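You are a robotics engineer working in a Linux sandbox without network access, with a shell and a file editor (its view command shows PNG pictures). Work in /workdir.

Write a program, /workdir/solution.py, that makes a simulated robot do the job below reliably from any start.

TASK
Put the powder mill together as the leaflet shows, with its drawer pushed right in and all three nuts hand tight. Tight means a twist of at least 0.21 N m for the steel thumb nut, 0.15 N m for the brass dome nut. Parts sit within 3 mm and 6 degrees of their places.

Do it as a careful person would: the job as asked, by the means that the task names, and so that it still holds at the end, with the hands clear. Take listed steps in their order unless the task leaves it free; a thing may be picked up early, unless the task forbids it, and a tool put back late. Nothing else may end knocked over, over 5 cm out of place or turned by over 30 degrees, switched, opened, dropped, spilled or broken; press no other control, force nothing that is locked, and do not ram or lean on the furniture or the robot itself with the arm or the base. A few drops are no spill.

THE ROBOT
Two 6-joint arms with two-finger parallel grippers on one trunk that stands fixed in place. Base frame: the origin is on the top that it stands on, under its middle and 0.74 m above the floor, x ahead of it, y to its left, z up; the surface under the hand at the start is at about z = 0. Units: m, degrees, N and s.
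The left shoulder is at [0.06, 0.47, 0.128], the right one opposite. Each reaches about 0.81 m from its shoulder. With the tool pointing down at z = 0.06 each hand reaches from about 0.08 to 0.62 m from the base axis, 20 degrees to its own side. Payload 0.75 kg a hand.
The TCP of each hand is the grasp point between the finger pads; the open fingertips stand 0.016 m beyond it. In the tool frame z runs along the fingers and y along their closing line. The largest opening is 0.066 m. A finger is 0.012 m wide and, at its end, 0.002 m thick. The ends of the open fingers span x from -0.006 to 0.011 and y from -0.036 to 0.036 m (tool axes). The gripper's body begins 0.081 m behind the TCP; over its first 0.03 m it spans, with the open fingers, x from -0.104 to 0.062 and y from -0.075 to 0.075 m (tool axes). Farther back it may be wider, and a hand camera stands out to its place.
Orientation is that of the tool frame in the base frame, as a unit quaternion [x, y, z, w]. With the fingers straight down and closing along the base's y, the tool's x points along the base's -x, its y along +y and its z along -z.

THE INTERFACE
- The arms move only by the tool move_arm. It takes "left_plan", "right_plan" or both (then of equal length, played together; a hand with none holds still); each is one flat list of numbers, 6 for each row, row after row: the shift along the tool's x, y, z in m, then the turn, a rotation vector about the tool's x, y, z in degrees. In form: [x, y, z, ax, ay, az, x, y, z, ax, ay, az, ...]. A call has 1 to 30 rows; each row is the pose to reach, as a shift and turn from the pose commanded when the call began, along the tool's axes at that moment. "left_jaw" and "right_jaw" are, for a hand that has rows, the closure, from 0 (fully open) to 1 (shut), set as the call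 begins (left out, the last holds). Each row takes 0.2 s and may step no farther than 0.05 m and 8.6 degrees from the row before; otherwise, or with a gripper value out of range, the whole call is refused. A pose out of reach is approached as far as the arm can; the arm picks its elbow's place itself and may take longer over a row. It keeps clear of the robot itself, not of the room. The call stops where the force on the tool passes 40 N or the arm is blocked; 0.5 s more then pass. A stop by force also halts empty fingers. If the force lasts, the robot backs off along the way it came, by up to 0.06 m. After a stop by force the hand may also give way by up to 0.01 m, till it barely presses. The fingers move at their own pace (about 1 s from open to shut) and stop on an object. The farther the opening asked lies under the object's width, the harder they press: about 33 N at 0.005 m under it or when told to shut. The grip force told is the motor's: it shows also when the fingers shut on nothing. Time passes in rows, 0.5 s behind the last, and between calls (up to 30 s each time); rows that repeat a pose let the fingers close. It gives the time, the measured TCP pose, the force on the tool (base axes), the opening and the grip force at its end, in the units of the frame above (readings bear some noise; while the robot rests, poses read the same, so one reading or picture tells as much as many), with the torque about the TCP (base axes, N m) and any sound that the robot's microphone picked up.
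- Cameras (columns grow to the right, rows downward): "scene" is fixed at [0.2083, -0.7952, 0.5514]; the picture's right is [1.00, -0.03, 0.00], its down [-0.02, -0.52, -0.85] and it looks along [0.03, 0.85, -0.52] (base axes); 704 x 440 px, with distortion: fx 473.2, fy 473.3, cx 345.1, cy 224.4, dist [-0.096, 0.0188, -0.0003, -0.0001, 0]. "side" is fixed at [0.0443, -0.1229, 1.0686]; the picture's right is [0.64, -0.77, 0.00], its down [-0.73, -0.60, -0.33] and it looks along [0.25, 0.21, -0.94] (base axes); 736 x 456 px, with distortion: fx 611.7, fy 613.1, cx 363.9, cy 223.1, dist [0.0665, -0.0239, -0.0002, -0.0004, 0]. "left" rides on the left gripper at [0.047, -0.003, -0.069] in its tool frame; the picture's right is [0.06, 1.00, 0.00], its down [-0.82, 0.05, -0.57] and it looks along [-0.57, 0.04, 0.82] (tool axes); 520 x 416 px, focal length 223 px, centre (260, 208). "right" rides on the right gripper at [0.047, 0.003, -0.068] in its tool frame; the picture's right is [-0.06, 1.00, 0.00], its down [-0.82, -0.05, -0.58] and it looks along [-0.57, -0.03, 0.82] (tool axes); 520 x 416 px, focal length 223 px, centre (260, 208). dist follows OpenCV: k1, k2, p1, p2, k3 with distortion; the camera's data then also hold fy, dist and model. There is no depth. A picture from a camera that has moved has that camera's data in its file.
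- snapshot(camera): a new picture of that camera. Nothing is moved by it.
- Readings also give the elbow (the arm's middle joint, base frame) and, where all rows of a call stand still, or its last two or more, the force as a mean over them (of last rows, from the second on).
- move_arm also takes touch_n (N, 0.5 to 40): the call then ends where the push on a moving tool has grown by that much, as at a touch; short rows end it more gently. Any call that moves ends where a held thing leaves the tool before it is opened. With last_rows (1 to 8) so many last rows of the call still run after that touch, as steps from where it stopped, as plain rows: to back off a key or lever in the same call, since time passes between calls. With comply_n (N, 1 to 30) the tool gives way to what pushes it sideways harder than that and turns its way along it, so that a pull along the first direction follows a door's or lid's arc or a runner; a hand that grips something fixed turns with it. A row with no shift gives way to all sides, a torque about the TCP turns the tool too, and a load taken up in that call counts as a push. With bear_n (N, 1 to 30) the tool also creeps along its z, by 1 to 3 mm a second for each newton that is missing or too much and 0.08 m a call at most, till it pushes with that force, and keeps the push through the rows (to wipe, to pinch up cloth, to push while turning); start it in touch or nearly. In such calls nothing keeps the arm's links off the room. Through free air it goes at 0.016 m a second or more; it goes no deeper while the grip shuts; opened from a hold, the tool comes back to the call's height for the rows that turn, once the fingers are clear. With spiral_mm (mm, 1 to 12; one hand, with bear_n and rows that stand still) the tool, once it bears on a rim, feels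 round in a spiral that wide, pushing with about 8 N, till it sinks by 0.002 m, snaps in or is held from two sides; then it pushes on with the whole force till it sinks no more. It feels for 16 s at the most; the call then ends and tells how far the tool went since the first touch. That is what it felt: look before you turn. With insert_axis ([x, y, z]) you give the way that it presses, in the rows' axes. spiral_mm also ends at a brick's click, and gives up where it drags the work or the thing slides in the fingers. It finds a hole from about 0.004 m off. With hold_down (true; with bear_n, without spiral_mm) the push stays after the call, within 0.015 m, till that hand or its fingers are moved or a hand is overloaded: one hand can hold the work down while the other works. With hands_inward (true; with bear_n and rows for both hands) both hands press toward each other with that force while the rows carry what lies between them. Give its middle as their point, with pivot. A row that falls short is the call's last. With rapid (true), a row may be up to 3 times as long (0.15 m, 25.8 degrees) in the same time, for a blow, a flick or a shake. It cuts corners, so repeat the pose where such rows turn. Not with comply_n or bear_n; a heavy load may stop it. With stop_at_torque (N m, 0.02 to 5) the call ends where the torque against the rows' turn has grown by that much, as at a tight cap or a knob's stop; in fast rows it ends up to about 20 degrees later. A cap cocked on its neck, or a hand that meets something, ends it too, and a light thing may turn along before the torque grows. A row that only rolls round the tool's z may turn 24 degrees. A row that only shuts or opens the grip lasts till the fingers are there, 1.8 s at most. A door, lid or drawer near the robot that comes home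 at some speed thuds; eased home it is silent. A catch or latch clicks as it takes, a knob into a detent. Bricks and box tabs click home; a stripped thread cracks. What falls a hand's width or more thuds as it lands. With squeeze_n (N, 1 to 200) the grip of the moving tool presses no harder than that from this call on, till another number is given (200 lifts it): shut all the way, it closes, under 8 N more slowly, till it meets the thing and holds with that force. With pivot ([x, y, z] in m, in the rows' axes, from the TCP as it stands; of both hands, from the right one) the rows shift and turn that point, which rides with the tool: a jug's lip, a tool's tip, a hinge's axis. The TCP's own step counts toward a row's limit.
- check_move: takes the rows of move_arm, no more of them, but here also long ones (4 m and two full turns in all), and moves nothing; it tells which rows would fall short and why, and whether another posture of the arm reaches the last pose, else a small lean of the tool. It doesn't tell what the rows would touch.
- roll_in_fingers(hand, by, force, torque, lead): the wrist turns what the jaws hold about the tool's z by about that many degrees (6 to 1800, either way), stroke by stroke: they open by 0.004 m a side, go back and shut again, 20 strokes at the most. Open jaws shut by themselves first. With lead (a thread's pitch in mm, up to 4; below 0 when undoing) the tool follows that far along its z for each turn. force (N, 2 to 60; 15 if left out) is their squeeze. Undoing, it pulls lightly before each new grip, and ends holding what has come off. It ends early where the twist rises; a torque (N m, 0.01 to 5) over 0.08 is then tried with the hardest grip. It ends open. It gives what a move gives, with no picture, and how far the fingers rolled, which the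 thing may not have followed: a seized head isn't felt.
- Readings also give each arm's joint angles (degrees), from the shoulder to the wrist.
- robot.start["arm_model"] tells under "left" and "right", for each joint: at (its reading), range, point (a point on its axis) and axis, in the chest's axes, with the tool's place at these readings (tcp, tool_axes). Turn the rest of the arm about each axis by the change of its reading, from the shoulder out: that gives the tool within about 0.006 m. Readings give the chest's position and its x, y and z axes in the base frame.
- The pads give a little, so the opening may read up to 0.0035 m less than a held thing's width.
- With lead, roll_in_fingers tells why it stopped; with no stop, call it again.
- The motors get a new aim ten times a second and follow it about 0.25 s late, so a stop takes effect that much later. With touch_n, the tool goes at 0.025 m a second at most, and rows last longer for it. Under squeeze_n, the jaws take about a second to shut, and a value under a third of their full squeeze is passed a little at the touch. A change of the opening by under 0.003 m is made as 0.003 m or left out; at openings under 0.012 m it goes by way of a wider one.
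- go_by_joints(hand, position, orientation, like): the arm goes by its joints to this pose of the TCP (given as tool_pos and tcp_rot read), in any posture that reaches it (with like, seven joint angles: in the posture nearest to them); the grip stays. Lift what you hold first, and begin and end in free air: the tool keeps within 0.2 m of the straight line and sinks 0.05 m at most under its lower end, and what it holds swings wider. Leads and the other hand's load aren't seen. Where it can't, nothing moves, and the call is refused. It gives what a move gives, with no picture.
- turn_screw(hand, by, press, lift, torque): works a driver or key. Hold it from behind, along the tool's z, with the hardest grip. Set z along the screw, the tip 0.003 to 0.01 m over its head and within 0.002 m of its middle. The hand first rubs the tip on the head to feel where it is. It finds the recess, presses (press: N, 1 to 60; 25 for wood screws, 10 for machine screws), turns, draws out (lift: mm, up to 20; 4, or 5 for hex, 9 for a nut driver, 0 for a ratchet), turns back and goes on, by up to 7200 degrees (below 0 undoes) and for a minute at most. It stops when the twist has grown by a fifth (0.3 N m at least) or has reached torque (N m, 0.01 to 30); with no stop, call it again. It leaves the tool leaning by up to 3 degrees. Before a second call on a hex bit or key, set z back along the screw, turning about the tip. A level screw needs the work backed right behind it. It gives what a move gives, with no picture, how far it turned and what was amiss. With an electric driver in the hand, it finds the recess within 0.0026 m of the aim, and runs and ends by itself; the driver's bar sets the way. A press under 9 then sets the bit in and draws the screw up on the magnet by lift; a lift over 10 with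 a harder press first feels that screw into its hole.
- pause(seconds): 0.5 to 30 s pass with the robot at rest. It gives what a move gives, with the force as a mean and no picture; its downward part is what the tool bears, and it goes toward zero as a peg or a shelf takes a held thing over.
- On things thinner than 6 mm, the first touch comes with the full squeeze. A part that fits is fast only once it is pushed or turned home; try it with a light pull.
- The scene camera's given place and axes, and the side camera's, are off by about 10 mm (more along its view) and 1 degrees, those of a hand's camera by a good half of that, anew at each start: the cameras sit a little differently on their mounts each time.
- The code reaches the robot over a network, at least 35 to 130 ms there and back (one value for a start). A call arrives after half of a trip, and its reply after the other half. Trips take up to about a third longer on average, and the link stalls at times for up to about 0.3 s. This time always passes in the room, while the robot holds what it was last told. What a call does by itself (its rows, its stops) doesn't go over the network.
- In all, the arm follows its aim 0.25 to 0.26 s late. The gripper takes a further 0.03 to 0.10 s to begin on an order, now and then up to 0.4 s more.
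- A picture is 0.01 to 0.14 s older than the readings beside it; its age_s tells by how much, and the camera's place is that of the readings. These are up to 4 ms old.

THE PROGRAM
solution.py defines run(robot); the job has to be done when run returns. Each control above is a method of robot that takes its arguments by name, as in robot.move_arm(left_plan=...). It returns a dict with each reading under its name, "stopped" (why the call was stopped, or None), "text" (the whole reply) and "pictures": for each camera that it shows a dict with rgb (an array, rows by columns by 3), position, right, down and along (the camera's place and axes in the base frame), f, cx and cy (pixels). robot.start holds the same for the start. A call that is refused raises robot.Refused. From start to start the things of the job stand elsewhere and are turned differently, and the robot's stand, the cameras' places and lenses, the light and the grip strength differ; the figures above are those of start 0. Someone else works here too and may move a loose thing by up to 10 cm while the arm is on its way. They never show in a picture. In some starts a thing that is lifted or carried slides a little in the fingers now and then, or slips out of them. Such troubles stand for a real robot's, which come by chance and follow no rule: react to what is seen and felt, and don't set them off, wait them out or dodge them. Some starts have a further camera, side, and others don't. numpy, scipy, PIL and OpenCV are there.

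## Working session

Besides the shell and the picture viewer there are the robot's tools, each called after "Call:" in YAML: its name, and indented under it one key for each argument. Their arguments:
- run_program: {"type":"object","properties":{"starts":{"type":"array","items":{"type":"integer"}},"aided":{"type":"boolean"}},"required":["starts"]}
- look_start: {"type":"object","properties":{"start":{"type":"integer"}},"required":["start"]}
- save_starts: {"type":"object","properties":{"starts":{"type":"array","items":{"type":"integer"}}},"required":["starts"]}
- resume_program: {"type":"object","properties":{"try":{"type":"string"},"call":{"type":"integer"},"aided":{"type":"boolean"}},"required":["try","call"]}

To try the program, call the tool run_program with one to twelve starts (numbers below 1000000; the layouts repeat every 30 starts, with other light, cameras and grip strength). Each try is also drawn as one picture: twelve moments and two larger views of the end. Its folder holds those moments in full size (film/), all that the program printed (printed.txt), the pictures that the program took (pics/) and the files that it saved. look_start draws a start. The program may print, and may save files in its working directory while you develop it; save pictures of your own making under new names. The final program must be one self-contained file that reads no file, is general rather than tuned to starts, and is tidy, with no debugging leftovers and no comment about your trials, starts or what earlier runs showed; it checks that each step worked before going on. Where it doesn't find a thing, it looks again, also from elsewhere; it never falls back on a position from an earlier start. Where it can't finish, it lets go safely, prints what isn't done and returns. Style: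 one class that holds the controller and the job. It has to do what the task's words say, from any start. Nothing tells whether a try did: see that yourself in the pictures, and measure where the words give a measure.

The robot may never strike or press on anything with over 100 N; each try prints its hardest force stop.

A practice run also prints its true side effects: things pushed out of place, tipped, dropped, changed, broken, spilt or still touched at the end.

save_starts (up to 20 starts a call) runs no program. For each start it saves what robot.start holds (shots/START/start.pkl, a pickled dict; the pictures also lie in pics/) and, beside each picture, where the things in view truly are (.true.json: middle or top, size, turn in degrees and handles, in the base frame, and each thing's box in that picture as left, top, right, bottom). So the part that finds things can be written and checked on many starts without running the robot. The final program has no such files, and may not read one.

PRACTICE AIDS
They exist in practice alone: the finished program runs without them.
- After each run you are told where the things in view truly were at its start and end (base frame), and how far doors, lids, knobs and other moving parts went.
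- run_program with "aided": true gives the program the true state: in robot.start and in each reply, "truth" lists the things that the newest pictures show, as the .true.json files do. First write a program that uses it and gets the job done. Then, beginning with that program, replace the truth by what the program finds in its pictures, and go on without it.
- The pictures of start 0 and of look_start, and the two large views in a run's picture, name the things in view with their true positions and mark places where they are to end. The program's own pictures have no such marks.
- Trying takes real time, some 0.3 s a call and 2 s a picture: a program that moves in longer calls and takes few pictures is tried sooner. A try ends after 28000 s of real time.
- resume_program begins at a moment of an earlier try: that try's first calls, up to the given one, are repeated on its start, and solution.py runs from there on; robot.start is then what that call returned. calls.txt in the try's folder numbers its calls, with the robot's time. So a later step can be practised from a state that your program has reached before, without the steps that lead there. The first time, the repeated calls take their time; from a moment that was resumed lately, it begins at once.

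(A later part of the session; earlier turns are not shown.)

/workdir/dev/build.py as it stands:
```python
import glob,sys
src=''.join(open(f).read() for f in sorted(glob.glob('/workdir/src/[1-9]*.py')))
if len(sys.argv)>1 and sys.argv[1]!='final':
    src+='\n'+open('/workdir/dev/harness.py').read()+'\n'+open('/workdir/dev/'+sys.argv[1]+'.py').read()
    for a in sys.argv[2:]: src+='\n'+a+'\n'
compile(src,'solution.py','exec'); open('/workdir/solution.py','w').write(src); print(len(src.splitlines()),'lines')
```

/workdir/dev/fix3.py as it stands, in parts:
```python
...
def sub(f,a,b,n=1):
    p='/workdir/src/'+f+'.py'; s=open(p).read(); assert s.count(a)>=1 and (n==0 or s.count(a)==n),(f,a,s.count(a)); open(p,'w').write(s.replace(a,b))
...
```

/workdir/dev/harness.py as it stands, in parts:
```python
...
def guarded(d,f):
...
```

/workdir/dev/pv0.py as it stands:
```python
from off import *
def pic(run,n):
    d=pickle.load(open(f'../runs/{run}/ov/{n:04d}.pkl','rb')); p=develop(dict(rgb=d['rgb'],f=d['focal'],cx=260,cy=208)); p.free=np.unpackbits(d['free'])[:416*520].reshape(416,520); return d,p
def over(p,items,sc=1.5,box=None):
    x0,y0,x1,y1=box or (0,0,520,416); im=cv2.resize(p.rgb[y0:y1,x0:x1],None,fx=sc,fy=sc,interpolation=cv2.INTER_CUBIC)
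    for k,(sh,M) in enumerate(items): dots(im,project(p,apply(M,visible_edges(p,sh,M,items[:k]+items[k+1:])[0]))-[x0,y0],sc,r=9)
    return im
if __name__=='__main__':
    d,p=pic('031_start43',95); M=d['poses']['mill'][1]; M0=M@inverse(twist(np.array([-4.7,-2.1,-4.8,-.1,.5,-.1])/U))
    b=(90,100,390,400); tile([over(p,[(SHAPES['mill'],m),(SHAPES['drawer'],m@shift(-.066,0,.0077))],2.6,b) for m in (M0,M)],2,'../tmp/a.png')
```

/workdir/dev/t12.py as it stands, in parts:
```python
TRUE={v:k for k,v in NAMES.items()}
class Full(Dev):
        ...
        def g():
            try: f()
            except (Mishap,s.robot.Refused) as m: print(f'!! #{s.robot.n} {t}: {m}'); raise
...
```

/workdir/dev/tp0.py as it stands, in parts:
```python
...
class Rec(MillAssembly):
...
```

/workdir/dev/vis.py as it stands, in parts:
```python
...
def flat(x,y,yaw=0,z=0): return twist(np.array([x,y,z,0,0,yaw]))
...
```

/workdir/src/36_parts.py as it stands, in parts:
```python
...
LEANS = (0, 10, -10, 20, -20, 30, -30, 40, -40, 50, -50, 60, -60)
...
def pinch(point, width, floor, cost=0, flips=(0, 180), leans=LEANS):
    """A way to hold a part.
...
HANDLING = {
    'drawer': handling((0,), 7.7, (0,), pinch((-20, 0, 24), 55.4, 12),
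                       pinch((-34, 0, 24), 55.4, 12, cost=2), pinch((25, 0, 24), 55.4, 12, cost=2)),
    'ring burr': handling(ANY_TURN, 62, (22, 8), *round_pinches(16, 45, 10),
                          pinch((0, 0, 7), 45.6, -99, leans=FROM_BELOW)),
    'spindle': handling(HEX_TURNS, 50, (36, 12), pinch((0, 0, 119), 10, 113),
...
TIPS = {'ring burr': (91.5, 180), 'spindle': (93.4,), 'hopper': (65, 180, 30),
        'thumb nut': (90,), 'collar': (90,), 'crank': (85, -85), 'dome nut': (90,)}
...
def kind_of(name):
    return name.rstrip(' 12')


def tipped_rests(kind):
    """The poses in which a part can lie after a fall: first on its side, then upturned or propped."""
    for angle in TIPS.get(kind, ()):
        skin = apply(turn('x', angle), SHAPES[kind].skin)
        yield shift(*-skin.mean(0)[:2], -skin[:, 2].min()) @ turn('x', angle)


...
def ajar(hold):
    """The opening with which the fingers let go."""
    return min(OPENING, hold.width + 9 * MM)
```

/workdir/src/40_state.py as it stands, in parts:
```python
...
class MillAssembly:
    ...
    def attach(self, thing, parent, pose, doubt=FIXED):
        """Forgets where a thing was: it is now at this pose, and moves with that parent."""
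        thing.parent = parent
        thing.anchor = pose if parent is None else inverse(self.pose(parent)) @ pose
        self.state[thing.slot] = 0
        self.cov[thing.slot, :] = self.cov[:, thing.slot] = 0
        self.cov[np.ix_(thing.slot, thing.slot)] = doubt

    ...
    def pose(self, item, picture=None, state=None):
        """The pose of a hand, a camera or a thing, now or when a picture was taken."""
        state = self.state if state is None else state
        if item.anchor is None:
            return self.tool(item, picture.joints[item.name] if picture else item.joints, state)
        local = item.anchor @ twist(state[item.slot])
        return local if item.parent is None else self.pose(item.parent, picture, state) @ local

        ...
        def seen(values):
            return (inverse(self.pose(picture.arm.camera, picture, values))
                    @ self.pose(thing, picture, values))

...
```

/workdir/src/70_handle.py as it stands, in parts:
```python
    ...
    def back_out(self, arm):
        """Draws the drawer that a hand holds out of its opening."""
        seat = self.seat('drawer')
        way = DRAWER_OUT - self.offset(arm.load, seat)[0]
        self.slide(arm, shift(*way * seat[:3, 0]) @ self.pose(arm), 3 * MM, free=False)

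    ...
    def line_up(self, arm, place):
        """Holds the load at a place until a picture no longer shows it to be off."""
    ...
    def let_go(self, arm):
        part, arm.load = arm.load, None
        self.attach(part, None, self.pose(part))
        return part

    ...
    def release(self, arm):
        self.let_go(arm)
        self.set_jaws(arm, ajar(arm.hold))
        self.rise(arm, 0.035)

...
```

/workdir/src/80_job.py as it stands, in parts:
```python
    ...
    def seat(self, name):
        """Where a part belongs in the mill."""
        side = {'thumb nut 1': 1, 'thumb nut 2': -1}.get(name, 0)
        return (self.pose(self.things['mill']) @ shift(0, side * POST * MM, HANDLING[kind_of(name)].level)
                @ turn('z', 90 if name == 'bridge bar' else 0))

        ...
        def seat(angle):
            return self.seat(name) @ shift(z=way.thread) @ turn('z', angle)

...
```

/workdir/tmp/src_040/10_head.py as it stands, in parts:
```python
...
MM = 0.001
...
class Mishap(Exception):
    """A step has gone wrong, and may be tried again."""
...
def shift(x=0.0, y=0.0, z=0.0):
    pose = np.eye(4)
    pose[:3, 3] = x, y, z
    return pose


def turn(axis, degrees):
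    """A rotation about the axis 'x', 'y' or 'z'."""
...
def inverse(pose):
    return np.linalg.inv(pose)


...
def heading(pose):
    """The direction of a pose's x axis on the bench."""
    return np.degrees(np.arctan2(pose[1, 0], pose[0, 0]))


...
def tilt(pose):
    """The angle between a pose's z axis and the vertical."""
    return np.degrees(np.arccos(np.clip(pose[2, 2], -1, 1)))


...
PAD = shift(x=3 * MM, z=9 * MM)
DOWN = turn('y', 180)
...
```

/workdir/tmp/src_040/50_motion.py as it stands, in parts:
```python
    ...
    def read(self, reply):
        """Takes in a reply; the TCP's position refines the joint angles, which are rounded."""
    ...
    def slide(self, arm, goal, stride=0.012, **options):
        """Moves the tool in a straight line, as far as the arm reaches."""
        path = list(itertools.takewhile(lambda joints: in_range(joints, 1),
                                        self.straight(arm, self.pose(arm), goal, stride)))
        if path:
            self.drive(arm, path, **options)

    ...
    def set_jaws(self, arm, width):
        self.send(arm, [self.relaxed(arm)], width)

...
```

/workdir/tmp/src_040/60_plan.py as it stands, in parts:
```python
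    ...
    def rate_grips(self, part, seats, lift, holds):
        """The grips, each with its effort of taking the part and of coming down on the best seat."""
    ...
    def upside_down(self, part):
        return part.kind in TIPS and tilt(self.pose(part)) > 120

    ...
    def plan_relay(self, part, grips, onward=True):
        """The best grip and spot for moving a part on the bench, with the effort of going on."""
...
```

View /workdir/tmp/a.png

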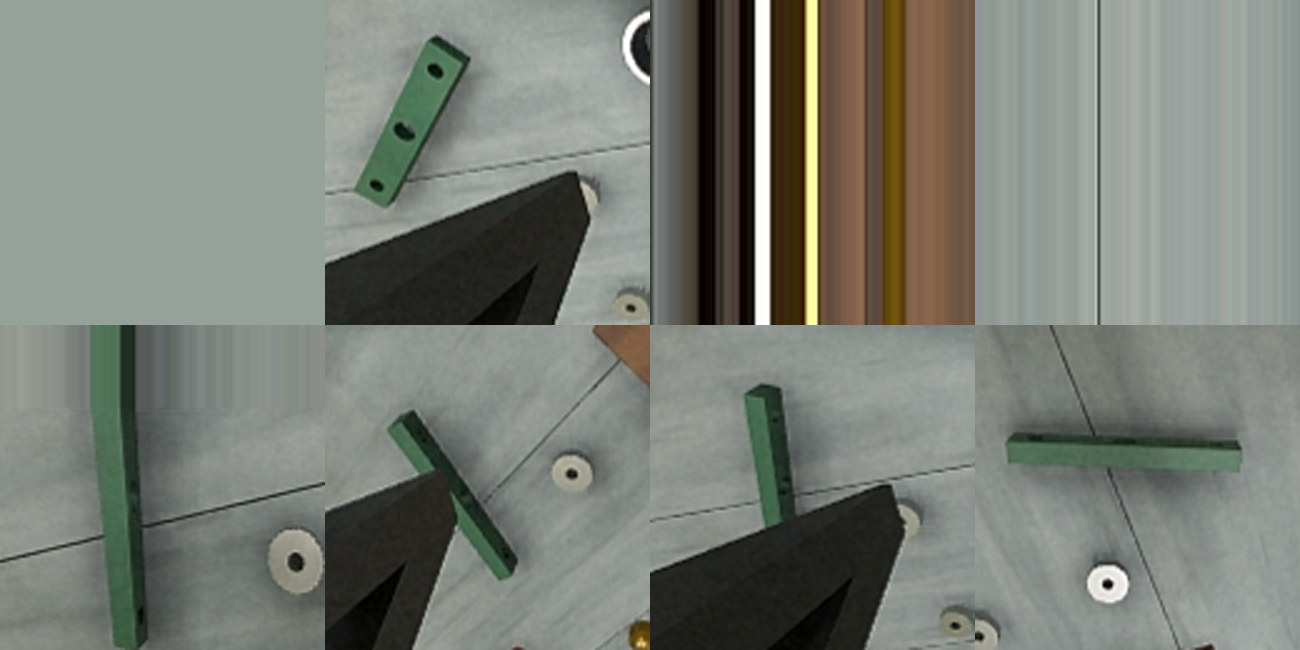

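```bash
cd /workdir; cp -r src tmp/src_043; cd dev; cat > fix20.py <<'EOF'
from fix3 import sub
sub('36_parts','''def pinch(point, width, floor, cost=0, flips=(0, 180), leans=LEANS):''','''def pinch(point, width, floor, cost=0, flips=(0, 180), leans=LEANS, roll=0):''')
sub('36_parts','''    are the turns of the hand about the vertical and about its closing line that suit it.
    """''','''    are the turns of the hand about the vertical and about its closing line that suit it. roll
    turns the whole grip about the part's x axis.
    """''')
sub('36_parts','''flips=flips, leans=leans)''','''flips=flips, leans=leans, roll=roll)''')
sub('36_parts','''pinch((28, 0, 6), 22, 2, cost=4), pinch((58, 0, 6), 22, 2, cost=7)),''','''pinch((28, 0, 6), 22, 2, cost=4), pinch((58, 0, 6), 22, 2, cost=7),
                           pinch((12, 4, 6), 12, -99, leans=LEANS[:7], roll=-90)),''')
sub('36_parts',''''hopper': (65, 180, 30),
''',''''hopper': (65, 180, 30), 'bridge bar': (50, 90),
''')
sub('36_parts','''    """The poses in which a part can lie after a fall: first on its side, then upturned or propped."""''','''    """The poses in which a part can lie or lean after a fall. The first is on the way to upright."""''')
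sub('36_parts','''    grasp = shift(*hold.point) @ turn('z', flip) @ turn('y', lean) @ DOWN @ inverse(PAD)
''','''    grasp = shift(*hold.point) @ turn('x', hold.roll) @ turn('z', flip) @ turn('y', lean) @ DOWN
    grasp = grasp @ inverse(PAD)
''')
sub('60_plan','''    def upside_down(self, part):
        return part.kind in TIPS and tilt(self.pose(part)) > 120
''','''    def overturned(self, part):
        return part.kind in TIPS and tilt(self.pose(part)) > TIPS[part.kind][0] + 25
''')
sub('60_plan','''A part that is upside down can only be turned as far as its side in one grip.''','''A part that is overturned can only be turned half way back in one grip.''')
sub('60_plan','''        if self.upside_down(part):
            side = next(tipped_rests(part.kind))
            rests = [turn('z', angle) @ side for angle in range(0, 360, 60)]''','''        if self.overturned(part):
            half_way = next(tipped_rests(part.kind))
            rests = [turn('z', angle) @ half_way for angle in range(0, 360, 60)]''')
sub('70_handle','return self.upside_down(nut)','return self.overturned(nut)')
sub('70_handle','if self.upside_down(part):','if self.overturned(part):')
sub('70_handle','''    def release(self, arm):
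        self.let_go(arm)
        self.set_jaws(arm, ajar(arm.hold))
''','''    def release(self, arm):
        """Opens the fingers and raises them; one that lies under the part is first drawn out."""
        self.let_go(arm)
        self.set_jaws(arm, ajar(arm.hold))
        if arm.hold.roll:
            self.slide(arm, self.pose(arm) @ shift(z=-0.025), 4 * MM)
''')
sub('70_handle','''        """Puts the load on a free spot of the bench."""''','''        """Puts the load on a free spot of the bench. The bar, set on a slant, sinks flat."""''')
sub('70_handle','''        self.attach(part, None, spot)
''','''        self.attach(part, None, shift(*spot[:2, 3]) @ turn('z', heading(spot)) if arm.hold.roll else spot)
''')
sub('80_job','''        """Slides the drawer, nose down on the mill's foot, a little way into its opening."""''','''        """Slides the drawer, nose down on the mill's foot, a little way into its opening.

        Where it catches, the next try aims against its sideways drift.
        """''')
sub('80_job','''shift(x, 0, -sunk) @ dipped''','''shift(x, aside, -sunk) @ dipped''')
sub('80_job','''        drawer, inward = self.things['drawer'], self.seat('drawer')[:3, 0]''','''        drawer, inward, aside = self.things['drawer'], self.seat('drawer')[:3, 0], 0''')
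sub('80_job','''            self.back_out(arm)
            self.line_up(''','''            aside = np.clip(aside - reached[1], -2 * MM, 2 * MM)
            self.back_out(arm)
            self.line_up(''')
EOF
python fix20.py; grep -n "upside_down" ../src/*.py; cat tp0.py; sed -n 1,75p ../src/10_head.py; grep -l "bridge bar slipped" ../runs/*/log.txt
```

```text
from pv0 import *
import __main__
class Rec(MillAssembly):
    def __init__(s,ck):
        d=pickle.load(open(ck,'rb')); d.pop('n'); s.__dict__.update(d)
        for t in s.things.values():
            if t.kind in SHAPES: t.shape=SHAPES[t.kind]
if __name__=='__main__':
  run='031_start48'
  for first in (631,662,694):
    s=Rec(f'../runs/{run}/ck_13.pkl'); s.sought='crank'
    P=[]
    for n in range(first,first+24,2):
        d,p=pic(run,n); p.camera=d['cam']; P.append(p)
    names=[p.name for p in s.loose_parts()]
    s.cover(P,[t for n,t in s.things.items() if n not in names])
    t0=time.time()
    for look in [LOOKS['crank'],*tipped_looks('crank')]:
        C=sorted(candidates('crank',look,4,P,s.random),key=lambda c:-c[0])[:3]
        print(' | '.join(f'{c:.2f} {(apply(p,SHAPES["crank"].skin.mean(0))*1000).round()} h{heading(p):.0f}' for c,p in C),round(time.time()-t0))
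    print(names,s.locate(names,P)); T=s.pose(s.things['crank']); print(T[:3,3],heading(T),tilt(T))
    print([t for t in d['truth'] if 'crank' in t['name']])
  d,p=pic(run,720); Image.fromarray(over(p,[(SHAPES['crank'],inverse(d['cam'])@T)],2)).save('../tmp/a.png')
"""Puts the powder mill together with two arms and their hand cameras.

One Kalman filter holds the errors of both arms, the mounts of their cameras and the pose of
every thing. It is fed by fitting the edges of known shapes to the pictures; the mill, which is
screwed to the bench, serves as the calibration target. Grasps and paths are chosen against a
height map of the bench. Lengths are in metres and angles in degrees; shapes are drawn in mm.
"""
import functools
import itertools
from types import SimpleNamespace as Record

import cv2
import numpy as np
from scipy.linalg import block_diag
from scipy.ndimage import gaussian_filter1d
from scipy.optimize import linear_sum_assignment
from scipy.sparse.csgraph import dijkstra
from scipy.spatial.transform import Rotation

MM = 0.001
UP = np.array([0, 0, 1])


class Mishap(Exception):
    """A step has gone wrong, and may be tried again."""


# ---------------------------------------------------------------------------- poses

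def shift(x=0.0, y=0.0, z=0.0):
    pose = np.eye(4)
    pose[:3, 3] = x, y, z
    return pose


def turn(axis, degrees):
    """A rotation about the axis 'x', 'y' or 'z'."""
    i, j = {'x': (1, 2), 'y': (2, 0), 'z': (0, 1)}[axis]
    pose = np.eye(4)
    pose[i, i] = pose[j, j] = np.cos(np.radians(degrees))
    pose[j, i] = np.sin(np.radians(degrees))
    pose[i, j] = -pose[j, i]
    return pose


def twist(vector):
    """The pose for a shift and a rotation vector."""
    pose = shift(*vector[:3])
    pose[:3, :3] = cv2.Rodrigues(np.radians(vector[3:]))[0]
    return pose


def untwist(pose):
    return np.r_[pose[:3, 3], Rotation.from_matrix(pose[:3, :3]).as_rotvec(degrees=True)]


def inverse(pose):
    return np.linalg.inv(pose)


def apply(pose, points):
    return points @ pose[:3, :3].T + pose[:3, 3]


def heading(pose):
    """The direction of a pose's x axis on the bench."""
    return np.degrees(np.arctan2(pose[1, 0], pose[0, 0]))


def wrapped(degrees):
    return (degrees + 180) % 360 - 180


def tilt(pose):
    """The angle between a pose's z axis and the vertical."""
../runs/033_start62/log.txt
../runs/035_start73/log.txt
../runs/035_start75/log.txt
../runs/035_start77/log.txt
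../runs/035_start79/log.txt
../runs/037_start91/log.txt
../runs/043_start119/log.txt
```

```bash
cd /workdir/dev; for r in 033_start62 035_start73 035_start75 035_start77 035_start79 037_start91 043_start119; do n=$(grep -A12 "bridge bar slipped" ../runs/$r/log.txt | grep -m1 -o "#[0-9]* fit bridge bar" | tr -dc 0-9); echo "$r:07:$n:bridge bar"; done > ../tmp/args.txt; for n in 310 350 390 478; do echo "043_start119:07:$n:bridge bar" >> ../tmp/args.txt; done; nproc; cat ../tmp/args.txt | OMP_NUM_THREADS=1 xargs -d '\n' -P 4 -I{} sh -c 'python tp3.py "{}" > ../tmp/tp3_$$.txt 2>&1; cat ../tmp/tp3_$$.txt; rm ../tmp/tp3_$$.txt' | cut -c1-160
```

```text
2
035_start75:07:313:bridge bar [([0.398, -0.33, 0.006], 73.0, 0)]
  t  0 0.44 [ 401. -329.    6.] t0 | 0.09 [ 409. -301.    6.] t0
  t 50 0.23 [ 399. -329.   13.] t45 | 0.18 [ 402. -331.   13.] t56
  t 90 0.14 [ 399. -328.    9.] t85 | 0.13 [ 398. -328.   10.] t95
  time 35
  close [np.float64(0.71), np.float64(0.71)] True [ 401.05 -329.59    6.01] 1.0084701925237627
033_start62:07:362:bridge bar [([0.183, -0.251, 0.006], -176.0, 0)]
  t  0 0.49 [ 183. -250.    6.] t0 | 0.08 [ 157. -252.    6.] t0
  t 50 0.16 [ 183. -252.   12.] t44 | 0.10 [ 184. -250.   12.] t48
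  t 90 0.14 [ 182. -245.   10.] t95 | 0.12 [ 184. -246.   10.] t88
  time 44
  close [np.float64(0.72), np.float64(0.72)] True [ 182.14 -250.1     5.77] 0.5534300843075239
035_start73:07:328:bridge bar [([0.28, -0.224, 0.006], 145.0, 0)]
  t  0 0.21 [ 273. -224.    6.] t0 | 0.04 [ 314. -253.    6.] t0
  t 50 0.06 [ 270. -226.   11.] t44 | 0.04 [ 273. -222.   12.] t44
  t 90 0.05 [ 266. -232.   11.] t93 | 0.04 [ 267. -231.   10.] t88
  time 45
  close [np.float64(0.61), np.float64(0.61)] True [ 272.55 -224.53    5.48] 1.1514839102997136
035_start77:07:392:bridge bar [([0.286, -0.191, 0.121], -15.0, 1)]
  t  0 0.39 [ 276. -222.    6.] t0 | 0.06 [ 251. -236.    6.] t0
  t 50 0.10 [ 276. -223.   12.] t46 | 0.10 [ 276. -221.   12.] t48
  t 90 0.12 [ 276. -222.   10.] t92 | 0.11 [ 276. -223.    9.] t90
  time 46
  close [np.float64(0.81), np.float64(0.81)] True [ 276.24 -222.67    5.57] 0.7663227145150598
035_start79:07:508:bridge bar [([0.172, -0.072, 0.006], -179.0, 0)]
  t  0 0.45 [168. -73.   6.] t0 | 0.10 [138. -74.   6.] t0
  t 50 0.14 [168. -73.  11.] t45 | 0.13 [168. -77.  10.] t46
  t 90 0.15 [168. -75.   9.] t90 | 0.15 [169. -77.  11.] t88
  time 43
  close [np.float64(0.35), np.float64(0.58)] True [165.07 -80.47   5.09] 2.0811586832915863
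043_start119:07:310:bridge bar [([0.291, -0.409, 0.011], -10.0, 90)]
  t  0 0.07 [ 295. -407.    6.] t0 | 0.02 [ 265. -405.    6.] t0
  t 50 0.13 [ 290. -412.   11.] t48 | 0.10 [ 289. -414.   12.] t56
  t 90 0.35 [ 290. -410.   11.] t90 | 0.33 [ 290. -410.   11.] t89
  time 38
  close [np.float64(0.69), np.float64(0.66)] True [ 289.28 -409.14    9.68] 89.42377096863704
043_start119:07:270:bridge bar [([0.291, -0.409, 0.011], -10.0, 90)]
  t  0 0.09 [ 291. -410.    6.] t0 | 0.03 [ 320. -415.    6.] t0
  t 50 0.18 [ 291. -409.   12.] t58 | 0.13 [ 290. -411.   12.] t48
  t 90 0.41 [ 290. -410.   11.] t89 | 0.37 [ 290. -410.   11.] t90
  time 42
  close [np.float64(0.67), np.float64(0.62)] True [ 289.32 -409.15    9.63] 88.92266132240975
037_start91:07:281:bridge bar [([0.418, -0.152, 0.006], 69.0, 180)]
  t  0 0.44 [ 420. -148.    6.] t0 | 0.10 [ 409. -176.    6.] t0
  t 50 0.14 [ 420. -150.   12.] t42 | 0.10 [ 418. -150.   13.] t47
  t 90 0.12 [ 417. -149.    9.] t93 | 0.11 [ 417. -149.   10.] t85
  time 46
  close [np.float64(0.73), np.float64(0.73)] True [ 419.67 -147.76    6.28] 0.20956011169518488
043_start119:07:350:bridge bar [([0.291, -0.409, 0.011], -10.0, 90)]
  t  0 0.09 [ 290. -404.    6.] t0 | 0.03 [ 319. -410.    6.] t0
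  t 50 0.15 [ 289. -414.   11.] t50 | 0.10 [ 291. -415.   11.] t54
  t 90 0.38 [ 290. -409.   11.] t91 | 0.34 [ 290. -409.   11.] t89
  time 29
  close [np.float64(0.64), np.float64(0.64)] True [ 289.15 -408.88   10.54] 89.32408790738329
043_start119:07:478:bridge bar [([0.294, -0.389, 0.011], -9.0, 90)]
  t  0 0.09 [ 296. -389.    6.] t0 | 0.03 [ 323. -392.    6.] t0
  t 50 0.14 [ 295. -394.   11.] t48 | 0.11 [ 296. -398.   11.] t55
  t 90 0.38 [ 294. -390.   11.] t91 | 0.36 [ 294. -390.   11.] t89
  time 23
  close [np.float64(0.66), np.float64(0.66)] True [ 292.79 -390.38   10.51] 89.29033638276674
043_start119:07:390:bridge bar [([0.291, -0.409, 0.011], -10.0, 90)]
  t  0 0.08 [ 293. -409.    6.] t0 | 0.02 [ 263. -404.    6.] t0
  t 50 0.12 [ 290. -412.   12.] t49 | 0.10 [ 291. -415.   12.] t58
  t 90 0.34 [ 290. -410.   11.] t89 | 0.31 [ 291. -410.   11.] t90
  time 30
  close [np.float64(0.67), np.float64(0.68)] True [ 289.11 -409.43   10.39] 89.16529110944937
```

```bash
cd /workdir/dev; cat > tp4.py <<'EOF'
from tp0 import *
import glob
rng=np.random.default_rng(1)
for f in sorted(glob.glob('../runs/04[23]_start*/ck_07.pkl'))[int(sys.argv[1])::2]:
    s=Rec(f); bar=s.things['bridge bar']; P=s.pose(bar)
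    s.attach(bar,None,shift(*P[:2,3])@turn('z',heading(P))@list(tipped_rests('bridge bar'))[1]); t0=time.time()
    G=s.rate_grips(bar,[],0,HANDLING[bar.kind].pinches); r=s.plan_relay(bar,G,onward=False)
    print(f[8:20],s.overturned(bar),'takers',sorted({(g.hold.roll,g.arm.name[0]) for g in G if g.take<np.inf}),'cost %.1f'%r.cost,(r.grip.arm.name,r.grip.hold.roll,'way %.0f'%(1000*np.linalg.norm((r.spot-P)[:2,3])),'tilt %.0f'%tilt(r.spot)) if r.cost<np.inf else '','%.0fs'%(time.time()-t0),flush=True)
EOF
(OMP_NUM_THREADS=1 python tp4.py 0 > ../tmp/o0.txt 2>&1 & OMP_NUM_THREADS=1 python tp4.py 1 > ../tmp/o1.txt 2>&1; wait); cat ../tmp/o0.txt ../tmp/o1.txt
python - <<'EOF'
s=open('t12.py').read()
s+='''
class After(Full):
    """resumes right after a slip"""
    def __init__(s,robot):
        super().__init__(robot); s.read(robot.start); s.sought=SOUGHT; s.first=True
        for a in s.arms: a.aim=a.joints
    def put_in(s,name):
        if s.first: s.first=False; raise Mishap('slipped (resumed)')
        return super().put_in(name)
    def look(s,arm):
        p=super().look(arm)
        for t in s.robot.truth or []:
            if t['name']==TRUE[kind_of(SOUGHT)] and s.robot.seen.get(0)!=(t['centre'],t['tilt']): s.robot.seen[0]=t['centre'],t['tilt']; print('      TRUE',t['centre'],t['yaw'],t['tilt'])
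        return p
def run(robot): guarded(After(robot),After.run)
'''
open('t19.py','w').write(s)
EOF
grep -n -B1 -A2 "left the tool" ../runs/043_start119/calls.txt | cut -c1-200; sed -n 236,243p ../runs/043_start119/calls.txt | cut -c1-150; python build.py t19 "MAXCALLS=1500" "UNTIL=8" "RESUME='/workdir/runs/043_start119/ck_07.pkl'" "SOUGHT='bridge bar'"
```

```text
042_start105 True takers [(-90, 'r')] cost 2.2 ('right', -90, 'way 6', 'tilt 50') 0s
042_start109 True takers [(-90, 'l'), (-90, 'r')] cost 3.4 ('right', -90, 'way 188', 'tilt 50') 1s
042_start111 True takers [(-90, 'r')] cost 2.4 ('right', -90, 'way 23', 'tilt 50') 1s
042_start113 True takers [] cost inf  0s
042_start115 True takers [(-90, 'r')] cost 2.6 ('right', -90, 'way 69', 'tilt 50') 0s
042_start117 True takers [(-90, 'r')] cost 2.4 ('right', -90, 'way 11', 'tilt 50') 0s
043_start118 True takers [(-90, 'l'), (-90, 'r')] cost 2.6 ('right', -90, 'way 46', 'tilt 50') 0s
043_start150 True takers [(-90, 'r')] cost 3.1 ('right', -90, 'way 57', 'tilt 50') 0s
043_start152 True takers [(-90, 'r')] cost 2.5 ('right', -90, 'way 52', 'tilt 50') 0s
043_start155 True takers [(-90, 'r')] cost 2.5 ('right', -90, 'way 41', 'tilt 50') 0s
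043_start157 True takers [(-90, 'r')] cost 4.2 ('right', -90, 'way 63', 'tilt 50') 0s
043_start160 True takers [(-90, 'l'), (-90, 'r')] cost 4.0 ('right', -90, 'way 293', 'tilt 50') 1s
042_start108 True takers [(-90, 'r')] cost 3.5 ('right', -90, 'way 239', 'tilt 50') 0s
042_start110 True takers [(-90, 'r')] cost 3.0 ('right', -90, 'way 46', 'tilt 50') 0s
042_start112 True takers [(-90, 'l'), (-90, 'r')] cost 3.2 ('right', -90, 'way 142', 'tilt 50') 0s
042_start114 True takers [(-90, 'r')] cost 2.6 ('right', -90, 'way 61', 'tilt 50') 0s
042_start116 True takers [(-90, 'r')] cost 2.4 ('right', -90, 'way 5', 'tilt 50') 0s
042_start94/ True takers [(-90, 'l'), (-90, 'r')] cost 2.6 ('right', -90, 'way 25', 'tilt 50') 0s
043_start119 True takers [(-90, 'r')] cost 2.3 ('right', -90, 'way 12', 'tilt 50') 0s
043_start151 True takers [(-90, 'r')] cost 3.2 ('right', -90, 'way 64', 'tilt 50') 0s
043_start153 True takers [(-90, 'r')] cost 2.6 ('right', -90, 'way 36', 'tilt 50') 0s
043_start156 True takers [(-90, 'r')] cost 2.7 ('right', -90, 'way 76', 'tilt 50') 0s
043_start158 True takers [(-90, 'r')] cost 2.3 ('right', -90, 'way 7', 'tilt 50') 0s
043_start162 True takers [(-90, 'r')] cost 2.5 ('right', -90, 'way 36', 'tilt 50') 0s
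236 276.4 s move_arm
237 277.5 s move_arm
238 277.6 s snapshot
239 279.9 s move_arm
240 280.7 s go_by_joints
241 281.5 s go_by_joints
242 282.7 s move_arm
243 284.1 s move_arm
2137 lines
```

Call:
resume_program:
  try: "043_start119"
  call: 239
  aided: true

```text
start 119: the program ran to its end; ended at 404 s after 93 calls; force stops 0; side effects: none; picture: runs/044_start119/film.png
truly, at the start (base frame, m): powder drawer middle [0.114, -0.094, 0.017], turned -121.0 degrees; ring burr middle [0.209, -0.26, 0.011], turned 38.0 degrees; burr spindle middle [0.316, 0.106, 0.078], turned -78.0 degrees; brass hopper middle [0.338, 0.013, 0.027], turned 154.0 degrees; green bridge bar middle [0.273, -0.432, 0.006], turned -37.0 degrees; cream spacer collar middle [0.412, -0.178, 0.009], turned 119.0 degrees; red crank middle [0.452, -0.52, 0.022], turned 108.0 degrees; steel thumb nut middle [0.414, -0.299, 0.007], turned 89.0 degrees; steel thumb nut middle [0.316, -0.327, 0.007], turned -58.0 degrees; brass dome nut middle [0.476, -0.374, 0.011], turned -150.0 degrees; mould leaflet middle [0.417, 0.574, 0.133], turned -78.0 degrees; pale mould half middle [0.207, 0.349, 0.023], turned 17.0 degrees; red spring clip middle [0.265, 0.269, 0.016], turned -83.0 degrees; red spring clip middle [0.172, 0.249, 0.016], turned -71.0 degrees; mill leaflet middle [0.585, -0.127, 0.133], turned -82.0 degrees; dark mould half middle [0.131, 0.691, 0.023], turned 8.0 degrees
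truly, at the end (base frame, m): powder drawer middle [0.319, -0.174, 0.025], turned -78.0 degrees; ring burr middle [0.336, -0.171, 0.073], turned 51.0 degrees; burr spindle middle [0.337, -0.171, 0.12], turned -166.0 degrees; brass hopper middle [0.337, -0.17, 0.097], turned 142.0 degrees; green bridge bar middle [0.336, -0.17, 0.136], turned 102.0 degrees; cream spacer collar middle [0.412, -0.178, 0.009], turned 119.0 degrees; red crank middle [0.452, -0.52, 0.022], turned 108.0 degrees; steel thumb nut middle [0.414, -0.299, 0.007], turned 89.0 degrees; steel thumb nut middle [0.316, -0.327, 0.007], turned -58.0 degrees; brass dome nut middle [0.476, -0.374, 0.011], turned -150.0 degrees; mill leaflet middle [0.585, -0.127, 0.133], turned -82.0 degrees; mould leaflet middle [0.417, 0.574, 0.133], turned -78.0 degrees; pale mould half middle [0.207, 0.349, 0.023], turned 17.0 degrees; red spring clip middle [0.265, 0.269, 0.016], turned -83.0 degrees; red spring clip middle [0.172, 0.249, 0.016], turned -71.0 degrees; dark mould half middle [0.131, 0.691, 0.023], turned 8.0 degrees
#229 put in the bridge bar: slipped (resumed)
calls 322 steps 8 wall 174 cpu 33 {'go_by_joints': (2, 1), 'move_arm': (64, 126), 'snapshot': (27, 14)}
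```

```bash
cd /workdir/runs; grep -v settle 044_start119/log.txt | cut -c1-150 | head -40; grep -n "take \|=====" 042_start113/log.txt | sed -n 1,30p | cut -c1-120
```

```text
===== put in the bridge bar # 229
!! #229 put in the bridge bar: slipped (resumed)
put in the bridge bar: slipped (resumed)
      TRUE [0.291, -0.409, 0.011] -10.0 90
 located bridge bar[ 291. -404.] thumb nut 1[ 316. -327.] thumb nut 2[ 414. -300.] collar[ 413. -178.] crank[ 462. -558.] dome nut[ 476. -376.] missin
 take bridge bar right pinch [12.  4.  6.] cost 0.0+0.8+0.0
  #259 fit bridge bar True a=[0.68] d=[-1.  -1.6 -0.9  0.4 -0.1  2.7]
  #263 fit bridge bar True a=[0.71] d=[-0.1  0.1  0.1  0.2  0.1 -0.3]
  taken w 0.0116 true [ -91.7 -224.5    0. ] y-22 t90 est [ -94.2 -217.7    9.4] y-22 t90.7
      TRUE [0.289, -0.41, 0.04] -10.0 90
  #267 fit bridge bar True a=[0.83] d=[ 0.4  2.7 -0.2  0.6 -0.4 -2.4]
     load true [ -93.7 -224.1   28. ] y-22 t90 est [ -95.7 -217.5   40.5] y-22 t91.2 w 0.0116
      TRUE [0.262, -0.401, 0.036] -59.0 130
  #269 fit bridge bar True a=[0.97] d=[ 0.1 -0.3  0.  -0.1  0.   0.3]
     load true [-118.2 -209.7   23. ] y-71 t130 est [-118.1 -206.4   32.1] y-72 t50.5 w 0.0116
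      TRUE [0.261, -0.4, 0.028] -60.0 130
  #275 fit bridge bar True a=[0.95] d=[ 0.1 -0.  -0.  -0.   0.  -0. ]
     load true [-119.  -208.5   15. ] y-72 t130 est [-118.6 -205.3   24.7] y-73 t50.4 w 0.0116
  press left 0.2 F [-6.2, -2.5, 10.8] off [-0.1  0.8 -0.6 -0.3 -0.3 -0.9]
      TRUE [0.262, -0.4, 0.012] -61.0 131
  #281 fit bridge bar True a=[0.96] d=[ 0.1 -0.5 -0.   0.  -0.2  0.9]
     load true [-118.  -208.7    0. ] y-73 t131 est [-118.2 -205.5    8.3] y-72 t49.7 w 0.0116
  let go bridge bar w 0.0116
 take bridge bar right pinch [0. 0. 6.] cost 0.0+0.9+2.1
      TRUE [0.268, -0.396, 0.006] -60.0 180
  #286 fit bridge bar True a=[0.83] d=[ 0.4  2.9  0.   0.1  0.  -0.7]
  #291 fit bridge bar True a=[0.78] d=[-0.  -0.1 -0.3 -0.  -0.  -0. ]
  taken w 0.0216 true [-112.5 -206.8    0. ] y-73 t180 est [-116.3 -205.3    0. ] y-73 t0.0
      TRUE [0.266, -0.398, 0.034] -61.0 179
  #295 fit bridge bar True a=[0.82] d=[-0.4  0.1  1.   0.3  0.3 -0.2]
     load true [-113.7 -207.6   28. ] y-73 t179 est [-118.3 -206.2   28.8] y-73 t0.4 w 0.0216
      TRUE [0.335, -0.17, 0.205] 102.0 180
  #298 fit bridge bar True a=[0.74] d=[ 0.   0.1 -0.   0.4 -0.1  0.1]
     load true [  1.2   1.1 199. ] y90 t180 est [ -1.7  -0.6 200.1] y90 t1.1 w 0.0216
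      TRUE [0.336, -0.17, 0.199] 103.0 179
  #301 fit bridge bar True a=[0.74] d=[ 0.   0.   0.   0.1  0.1 -0. ]
     load true [  2.2   0.9 193. ] y91 t179 est [ -0.5   0.1 194.2] y90 t0.3 w 0.0216
      TRUE [0.337, -0.17, 0.186] 103.0 179
  #305 fit bridge bar True a=[0.75] d=[-0.   0.   0.   0.1  0.  -0. ]
     load true [  3.2   0.7 180. ] y91 t179 est [  0.6  -0.1 181. ] y90 t0.1 w 0.0216
1:===== find the cameras # 0
3:===== look over the bench # 10
12:===== start the drawer # 34
13: take drawer left pinch [-20.   0.  24.] cost 0.0+0.7+1.4
33:===== push the drawer in # 65
34: take drawer left pinch [-59.    0.   18.8] cost 1.1+4.5+2.5
47:===== put in the ring burr # 94
48: take ring burr left pinch [ 0.  0. 16.] cost 0.0+0.8+5.6
71:===== put in the spindle # 124
72: take spindle left pinch [  0.   0. 119.] cost 1.0+1.5+1.7
97:===== put in the hopper # 161
98: take hopper left pinch [ 0.  41.4 46. ] cost 2.0+1.2+2.6
124:===== put in the bridge bar # 204
125: take bridge bar left pinch [58.  0.  6.] cost 9.0+2.8+16.7
142: take bridge bar right pinch [0. 0. 6.] cost 0.0+0.9+2.1
168:===== put in the thumb nut 1 # 269
169: take thumb nut 1 right pinch [0. 0. 7.] cost 0.0+0.8+2.5
189:===== put in the thumb nut 2 # 299
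190: take thumb nut 2 right pinch [0. 0. 7.] cost 0.0+0.8+2.0
210:===== tighten the thumb nut 1 # 324
263:===== tighten the thumb nut 2 # 424
309:===== put in the collar # 510
310: take collar right pinch [ 0.  0. 10.] cost 0.0+0.8+2.1
333:===== put in the crank # 546
334: take crank right pinch [2. 0. 7.] cost 0.0+1.0+2.0
361:===== put in the dome nut # 577
362: take dome nut right pinch [0. 0. 7.] cost 0.0+0.8+2.2
382:===== tighten the dome nut # 603
453:===== turn the crank to its place # 732
465:===== clear the hands # 755
```

```bash
cd /workdir/dev; grep -h "crashed" ../runs/03[3-9]*/log.txt ../runs/04*/log.txt | sort | uniq -c; grep -h -o "'heard': '[^']*'" ../runs/03[3-9]*/log.txt ../runs/04*/log.txt | sort | uniq -c; python build.py t12 "MAXCALLS=1500" "UNTIL=4"
```

```text
     10 !! crashed TypeError: unsupported format string passed to list.__format__
     17 'heard': 'thud'
      1 'heard': 'thud, thud'
2118 lines
```

Call:
run_program:
  starts: [157,160,108,117,73,57]
  aided: true

```text
start 157: the program ran to its end; ended at 188 s after 134 calls; force stops 0; side effects: none; picture: runs/045_start157/film.png
truly, at the start (base frame, m): powder drawer middle [0.291, 0.186, 0.017], turned -162.0 degrees; ring burr middle [0.343, 0.382, 0.011], turned 89.0 degrees; burr spindle middle [0.381, 0.307, 0.078], turned -94.0 degrees; brass hopper middle [0.429, 0.204, 0.027], turned 50.0 degrees; green bridge bar middle [0.235, -0.1, 0.006], turned -84.0 degrees; cream spacer collar middle [0.2, 0.013, 0.009], turned 113.0 degrees; red crank middle [0.099, -0.205, 0.022], turned -22.0 degrees; steel thumb nut middle [0.115, -0.006, 0.007], turned -37.0 degrees; steel thumb nut middle [0.322, -0.188, 0.007], turned 30.0 degrees; brass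 dome nut middle [0.34, -0.255, 0.011], turned 96.0 degrees; mill leaflet middle [0.593, -0.013, 0.133], turned -94.0 degrees; red spring clip middle [0.283, 0.484, 0.016], turned -87.0 degrees; red spring clip middle [0.377, 0.478, 0.016], turned -99.0 degrees
truly, at the end (base frame, m): powder drawer middle [0.305, 0.038, 0.025], turned -94.0 degrees; ring burr middle [0.343, 0.382, 0.011], turned 89.0 degrees; burr spindle middle [0.381, 0.307, 0.078], turned -94.0 degrees; brass hopper middle [0.429, 0.204, 0.027], turned 50.0 degrees; green bridge bar middle [0.235, -0.1, 0.006], turned -84.0 degrees; cream spacer collar middle [0.133, -0.077, 0.009], turned 22.0 degrees; red crank middle [0.099, -0.205, 0.022], turned -22.0 degrees; steel thumb nut middle [0.115, -0.006, 0.007], turned -37.0 degrees; steel thumb nut middle [0.322, -0.188, 0.007], turned 30.0 degrees; brass dome nut middle [0.34, -0.255, 0.011], turned 96.0 degrees; red spring clip middle [0.283, 0.484, 0.016], turned -87.0 degrees; red spring clip middle [0.377, 0.478, 0.016], turned -99.0 degrees; pale mould half middle [0.345, 0.57, 0.023], turned 1.0 degrees; mill leaflet middle [0.593, -0.013, 0.133], turned -94.0 degrees; mould leaflet middle [0.609, 0.727, 0.133], turned -94.0 degrees
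calls 134 steps 4 wall 312 cpu 40 {'go_by_joints': (2, 2), 'move_arm': (99, 193), 'snapshot': (33, 20)}

start 160: the program ran to its end; ended at 226 s after 177 calls; force stops 0; side effects: none; picture: runs/045_start160/film.png
truly, at the start (base frame, m): powder drawer middle [0.201, 0.114, 0.017], turned -143.0 degrees; ring burr middle [0.314, 0.155, 0.011], turned 78.0 degrees; burr spindle middle [0.381, 0.198, 0.078], turned -99.0 degrees; brass hopper middle [0.406, 0.064, 0.027], turned -148.0 degrees; green bridge bar middle [0.101, -0.101, 0.006], turned -88.0 degrees; cream spacer collar middle [0.288, -0.355, 0.009], turned -153.0 degrees; red crank middle [0.392, -0.08, 0.022], turned -63.0 degrees; steel thumb nut middle [0.167, -0.057, 0.007], turned -179.0 degrees; steel thumb nut middle [0.255, -0.217, 0.007], turned 15.0 degrees; brass dome nut middle [0.211, -0.359, 0.011], turned -39.0 degrees; mill leaflet middle [0.578, -0.103, 0.133], turned -99.0 degrees; red spring clip middle [0.3, 0.384, 0.016], turned -92.0 degrees; red spring clip middle [0.394, 0.368, 0.016], turned -104.0 degrees
truly, at the end (base frame, m): powder drawer middle [0.279, -0.063, 0.025], turned -100.0 degrees; ring burr middle [0.314, 0.155, 0.011], turned 78.0 degrees; burr spindle middle [0.381, 0.198, 0.078], turned -99.0 degrees; brass hopper middle [0.406, 0.064, 0.027], turned -148.0 degrees; green bridge bar middle [0.132, -0.197, 0.006], turned -60.0 degrees; cream spacer collar middle [0.288, -0.355, 0.009], turned -153.0 degrees; red crank middle [0.392, -0.08, 0.022], turned -63.0 degrees; steel thumb nut middle [0.331, -0.236, 0.007], turned 46.0 degrees; steel thumb nut middle [0.255, -0.217, 0.007], turned 15.0 degrees; brass dome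 nut middle [0.211, -0.359, 0.011], turned -39.0 degrees; pale mould half middle [0.37, 0.463, 0.023], turned -4.0 degrees; red spring clip middle [0.3, 0.384, 0.016], turned -92.0 degrees; red spring clip middle [0.394, 0.368, 0.016], turned -104.0 degrees; mill leaflet middle [0.578, -0.103, 0.133], turned -99.0 degrees; mould leaflet middle [0.648, 0.594, 0.133], turned -99.0 degrees; dark mould half middle [0.427, 0.809, 0.023], turned -13.0 degrees
calls 177 steps 4 wall 378 cpu 41 {'go_by_joints': (2, 1), 'move_arm': (133, 256), 'snapshot': (42, 27)}

start 108: the program ran to its end; ended at 267 s after 194 calls; force stops 0; side effects: none; picture: runs/045_start108/film.png
truly, at the start (base frame, m): powder drawer middle [0.237, 0.096, 0.017], turned 93.0 degrees; ring burr middle [0.268, 0.228, 0.011], turned 47.0 degrees; burr spindle middle [0.365, 0.215, 0.078], turned -89.0 degrees; brass hopper middle [0.44, -0.016, 0.027], turned -156.0 degrees; green bridge bar middle [0.071, -0.213, 0.006], turned 161.0 degrees; cream spacer collar middle [0.276, -0.269, 0.009], turned -27.0 degrees; red crank middle [0.16, -0.006, 0.022], turned 59.0 degrees; steel thumb nut middle [0.214, -0.087, 0.007], turned 83.0 degrees; steel thumb nut middle [0.2, -0.196, 0.007], turned 51.0 degrees; brass dome nut middle [0.477, -0.304, 0.011], turned 94.0 degrees; mill leaflet middle [0.616, -0.047, 0.133], turned -88.0 degrees; red spring clip middle [0.251, 0.382, 0.016], turned -82.0 degrees; red spring clip middle [0.346, 0.385, 0.016], turned -94.0 degrees; pale mould half middle [0.304, 0.474, 0.023], turned 6.0 degrees
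truly, at the end (base frame, m): powder drawer middle [0.315, -0.062, 0.025], turned -88.0 degrees; ring burr middle [0.268, 0.228, 0.011], turned 47.0 degrees; burr spindle middle [0.365, 0.215, 0.078], turned -89.0 degrees; brass hopper middle [0.44, -0.016, 0.027], turned -156.0 degrees; green bridge bar middle [0.071, -0.213, 0.006], turned 161.0 degrees; cream spacer collar middle [0.276, -0.269, 0.009], turned -27.0 degrees; red crank middle [0.145, 0.194, 0.022], turned 89.0 degrees; steel thumb nut middle [0.18, -0.28, 0.007], turned -43.0 degrees; steel thumb nut middle [0.2, -0.196, 0.007], turned 51.0 degrees; mill leaflet middle [0.616, -0.047, 0.133], turned -88.0 degrees; red spring clip middle [0.251, 0.382, 0.016], turned -82.0 degrees
#89 start the drawer: the drawer slipped out of the fingers
calls 194 steps 4 wall 422 cpu 67 {'go_by_joints': (4, 3), 'move_arm': (135, 265), 'snapshot': (55, 30)}

start 117: the program ran to its end; ended at 189 s after 148 calls; force stops 0; side effects: none; picture: runs/045_start117/film.png
truly, at the start (base frame, m): powder drawer middle [0.197, 0.171, 0.017], turned -84.0 degrees; ring burr middle [0.208, -0.048, 0.011], turned 20.0 degrees; burr spindle middle [0.384, 0.288, 0.078], turned -90.0 degrees; brass hopper middle [0.438, 0.089, 0.027], turned -127.0 degrees; green bridge bar middle [0.378, -0.321, 0.006], turned 21.0 degrees; cream spacer collar middle [0.217, -0.308, 0.009], turned -132.0 degrees; red crank middle [0.394, -0.137, 0.022], turned -178.0 degrees; steel thumb nut middle [0.223, 0.033, 0.007], turned 101.0 degrees; steel thumb nut middle [0.188, -0.196, 0.007], turned -46.0 degrees; brass dome nut middle [0.483, -0.201, 0.011], turned 8.0 degrees; mill leaflet middle [0.624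, 0.041, 0.133], turned -89.0 degrees; red spring clip middle [0.37, 0.458, 0.016], turned -95.0 degrees; red spring clip middle [0.275, 0.458, 0.016], turned -83.0 degrees
truly, at the end (base frame, m): powder drawer middle [0.325, 0.014, 0.025], turned -90.0 degrees; ring burr middle [0.184, -0.118, 0.011], turned 20.0 degrees; burr spindle middle [0.384, 0.288, 0.078], turned -90.0 degrees; brass hopper middle [0.438, 0.089, 0.027], turned -127.0 degrees; green bridge bar middle [0.378, -0.321, 0.006], turned 21.0 degrees; cream spacer collar middle [0.217, -0.308, 0.009], turned -132.0 degrees; red crank middle [0.394, -0.137, 0.022], turned -178.0 degrees; steel thumb nut middle [0.263, -0.118, 0.007], turned 42.0 degrees; steel thumb nut middle [0.188, -0.196, 0.007], turned -46.0 degrees; red spring clip middle [0.275, 0.458, 0.016], turned -83.0 degrees; red spring clip middle [0.37, 0.458, 0.016], turned -95.0 degrees; pale mould half middle [0.332, 0.548, 0.023], turned 5.0 degrees; mill leaflet middle [0.624, 0.041, 0.133], turned -89.0 degrees; mould leaflet middle [0.586, 0.721, 0.133], turned -90.0 degrees
calls 148 steps 4 wall 310 cpu 42 {'go_by_joints': (2, 1), 'move_arm': (108, 186), 'snapshot': (38, 20)}

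start 73: the program ran to its end; ended at 189 s after 137 calls; force stops 0; side effects: none; picture: runs/045_start73/film.png
truly, at the start (base frame, m): powder drawer middle [0.117, 0.146, 0.017], turned -139.0 degrees; ring burr middle [0.294, 0.326, 0.011], turned -37.0 degrees; burr spindle middle [0.372, 0.207, 0.078], turned -98.0 degrees; brass hopper middle [0.316, 0.062, 0.027], turned 132.0 degrees; green bridge bar middle [0.203, -0.213, 0.006], turned 176.0 degrees; cream spacer collar middle [0.196, -0.371, 0.009], turned -119.0 degrees; red crank middle [0.119, -0.004, 0.022], turned -120.0 degrees; steel thumb nut middle [0.334, -0.202, 0.007], turned -42.0 degrees; steel thumb nut middle [0.337, -0.277, 0.007], turned -12.0 degrees; brass dome nut middle [0.443, -0.377, 0.011], turned -155.0 degrees; mill leaflet middle [0.547, -0.007, 0.133], turned -102.0 degrees; red spring clip middle [0.287, 0.391, 0.016], turned -91.0 degrees; red spring clip middle [0.381, 0.378, 0.016], turned -103.0 degrees
truly, at the end (base frame, m): powder drawer middle [0.276, -0.057, 0.025], turned -98.0 degrees; ring burr middle [0.294, 0.326, 0.011], turned -37.0 degrees; burr spindle middle [0.372, 0.207, 0.078], turned -98.0 degrees; brass hopper middle [0.316, 0.062, 0.027], turned 132.0 degrees; green bridge bar middle [0.203, -0.213, 0.006], turned 176.0 degrees; cream spacer collar middle [0.196, -0.371, 0.009], turned -119.0 degrees; red crank middle [0.211, 0.192, 0.022], turned 119.0 degrees; steel thumb nut middle [0.334, -0.202, 0.007], turned -42.0 degrees; steel thumb nut middle [0.337, -0.277, 0.007], turned -12.0 degrees; brass dome nut middle [0.443, -0.377, 0.011], turned -155.0 degrees; pale mould half middle [0.355, 0.473, 0.023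], turned -3.0 degrees; red spring clip middle [0.287, 0.391, 0.016], turned -91.0 degrees; red spring clip middle [0.381, 0.378, 0.016], turned -103.0 degrees; mill leaflet middle [0.547, -0.007, 0.133], turned -102.0 degrees; mould leaflet middle [0.63, 0.61, 0.133], turned -98.0 degrees
calls 137 steps 4 wall 321 cpu 40 {'go_by_joints': (2, 2), 'move_arm': (101, 196), 'snapshot': (34, 24)}

start 57: the program ran to its end; ended at 274 s after 192 calls; force stops 0; side effects: none; picture: runs/045_start57/film.png
truly, at the start (base frame, m): powder drawer middle [0.197, 0.171, 0.017], turned -84.0 degrees; ring burr middle [0.208, -0.048, 0.011], turned 20.0 degrees; burr spindle middle [0.384, 0.287, 0.078], turned -90.0 degrees; brass hopper middle [0.438, 0.089, 0.027], turned -127.0 degrees; green bridge bar middle [0.378, -0.322, 0.006], turned 21.0 degrees; cream spacer collar middle [0.217, -0.308, 0.009], turned -132.0 degrees; red crank middle [0.394, -0.137, 0.022], turned -178.0 degrees; steel thumb nut middle [0.223, 0.033, 0.007], turned 101.0 degrees; steel thumb nut middle [0.188, -0.196, 0.007], turned -46.0 degrees; brass dome nut middle [0.483, -0.202, 0.011], turned 8.0 degrees; mill leaflet middle [0.624, 0.041, 0.133], turned -89.0 degrees
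truly, at the end (base frame, m): powder drawer middle [0.325, 0.014, 0.025], turned -90.0 degrees; ring burr middle [0.144, -0.119, 0.011], turned 29.0 degrees; burr spindle middle [0.384, 0.287, 0.078], turned -90.0 degrees; brass hopper middle [0.438, 0.089, 0.027], turned -127.0 degrees; green bridge bar middle [0.378, -0.322, 0.006], turned 21.0 degrees; cream spacer collar middle [0.217, -0.308, 0.009], turned -132.0 degrees; red crank middle [0.394, -0.137, 0.022], turned -178.0 degrees; steel thumb nut middle [0.223, -0.119, 0.007], turned -169.0 degrees; steel thumb nut middle [0.188, -0.196, 0.007], turned -46.0 degrees; brass dome nut middle [0.483, -0.202, 0.011], turned 8.0 degrees; red spring clip middle [0.275, 0.458, 0.016], turned -83.0 degrees; red spring clip middle [0.37, 0.457, 0.016], turned -95.0 degrees; pale mould half middle [0.332, 0.548, 0.023], turned 5.0 degrees; mill leaflet middle [0.624, 0.041, 0.133], turned -89.0 degrees; mould leaflet middle [0.586, 0.721, 0.133], turned -90.0 degrees
#40 start the drawer: the ring burr is not where it was
calls 192 steps 4 wall 443 cpu 84 {'go_by_joints': (4, 3), 'move_arm': (132, 272), 'snapshot': (56, 30)}
```

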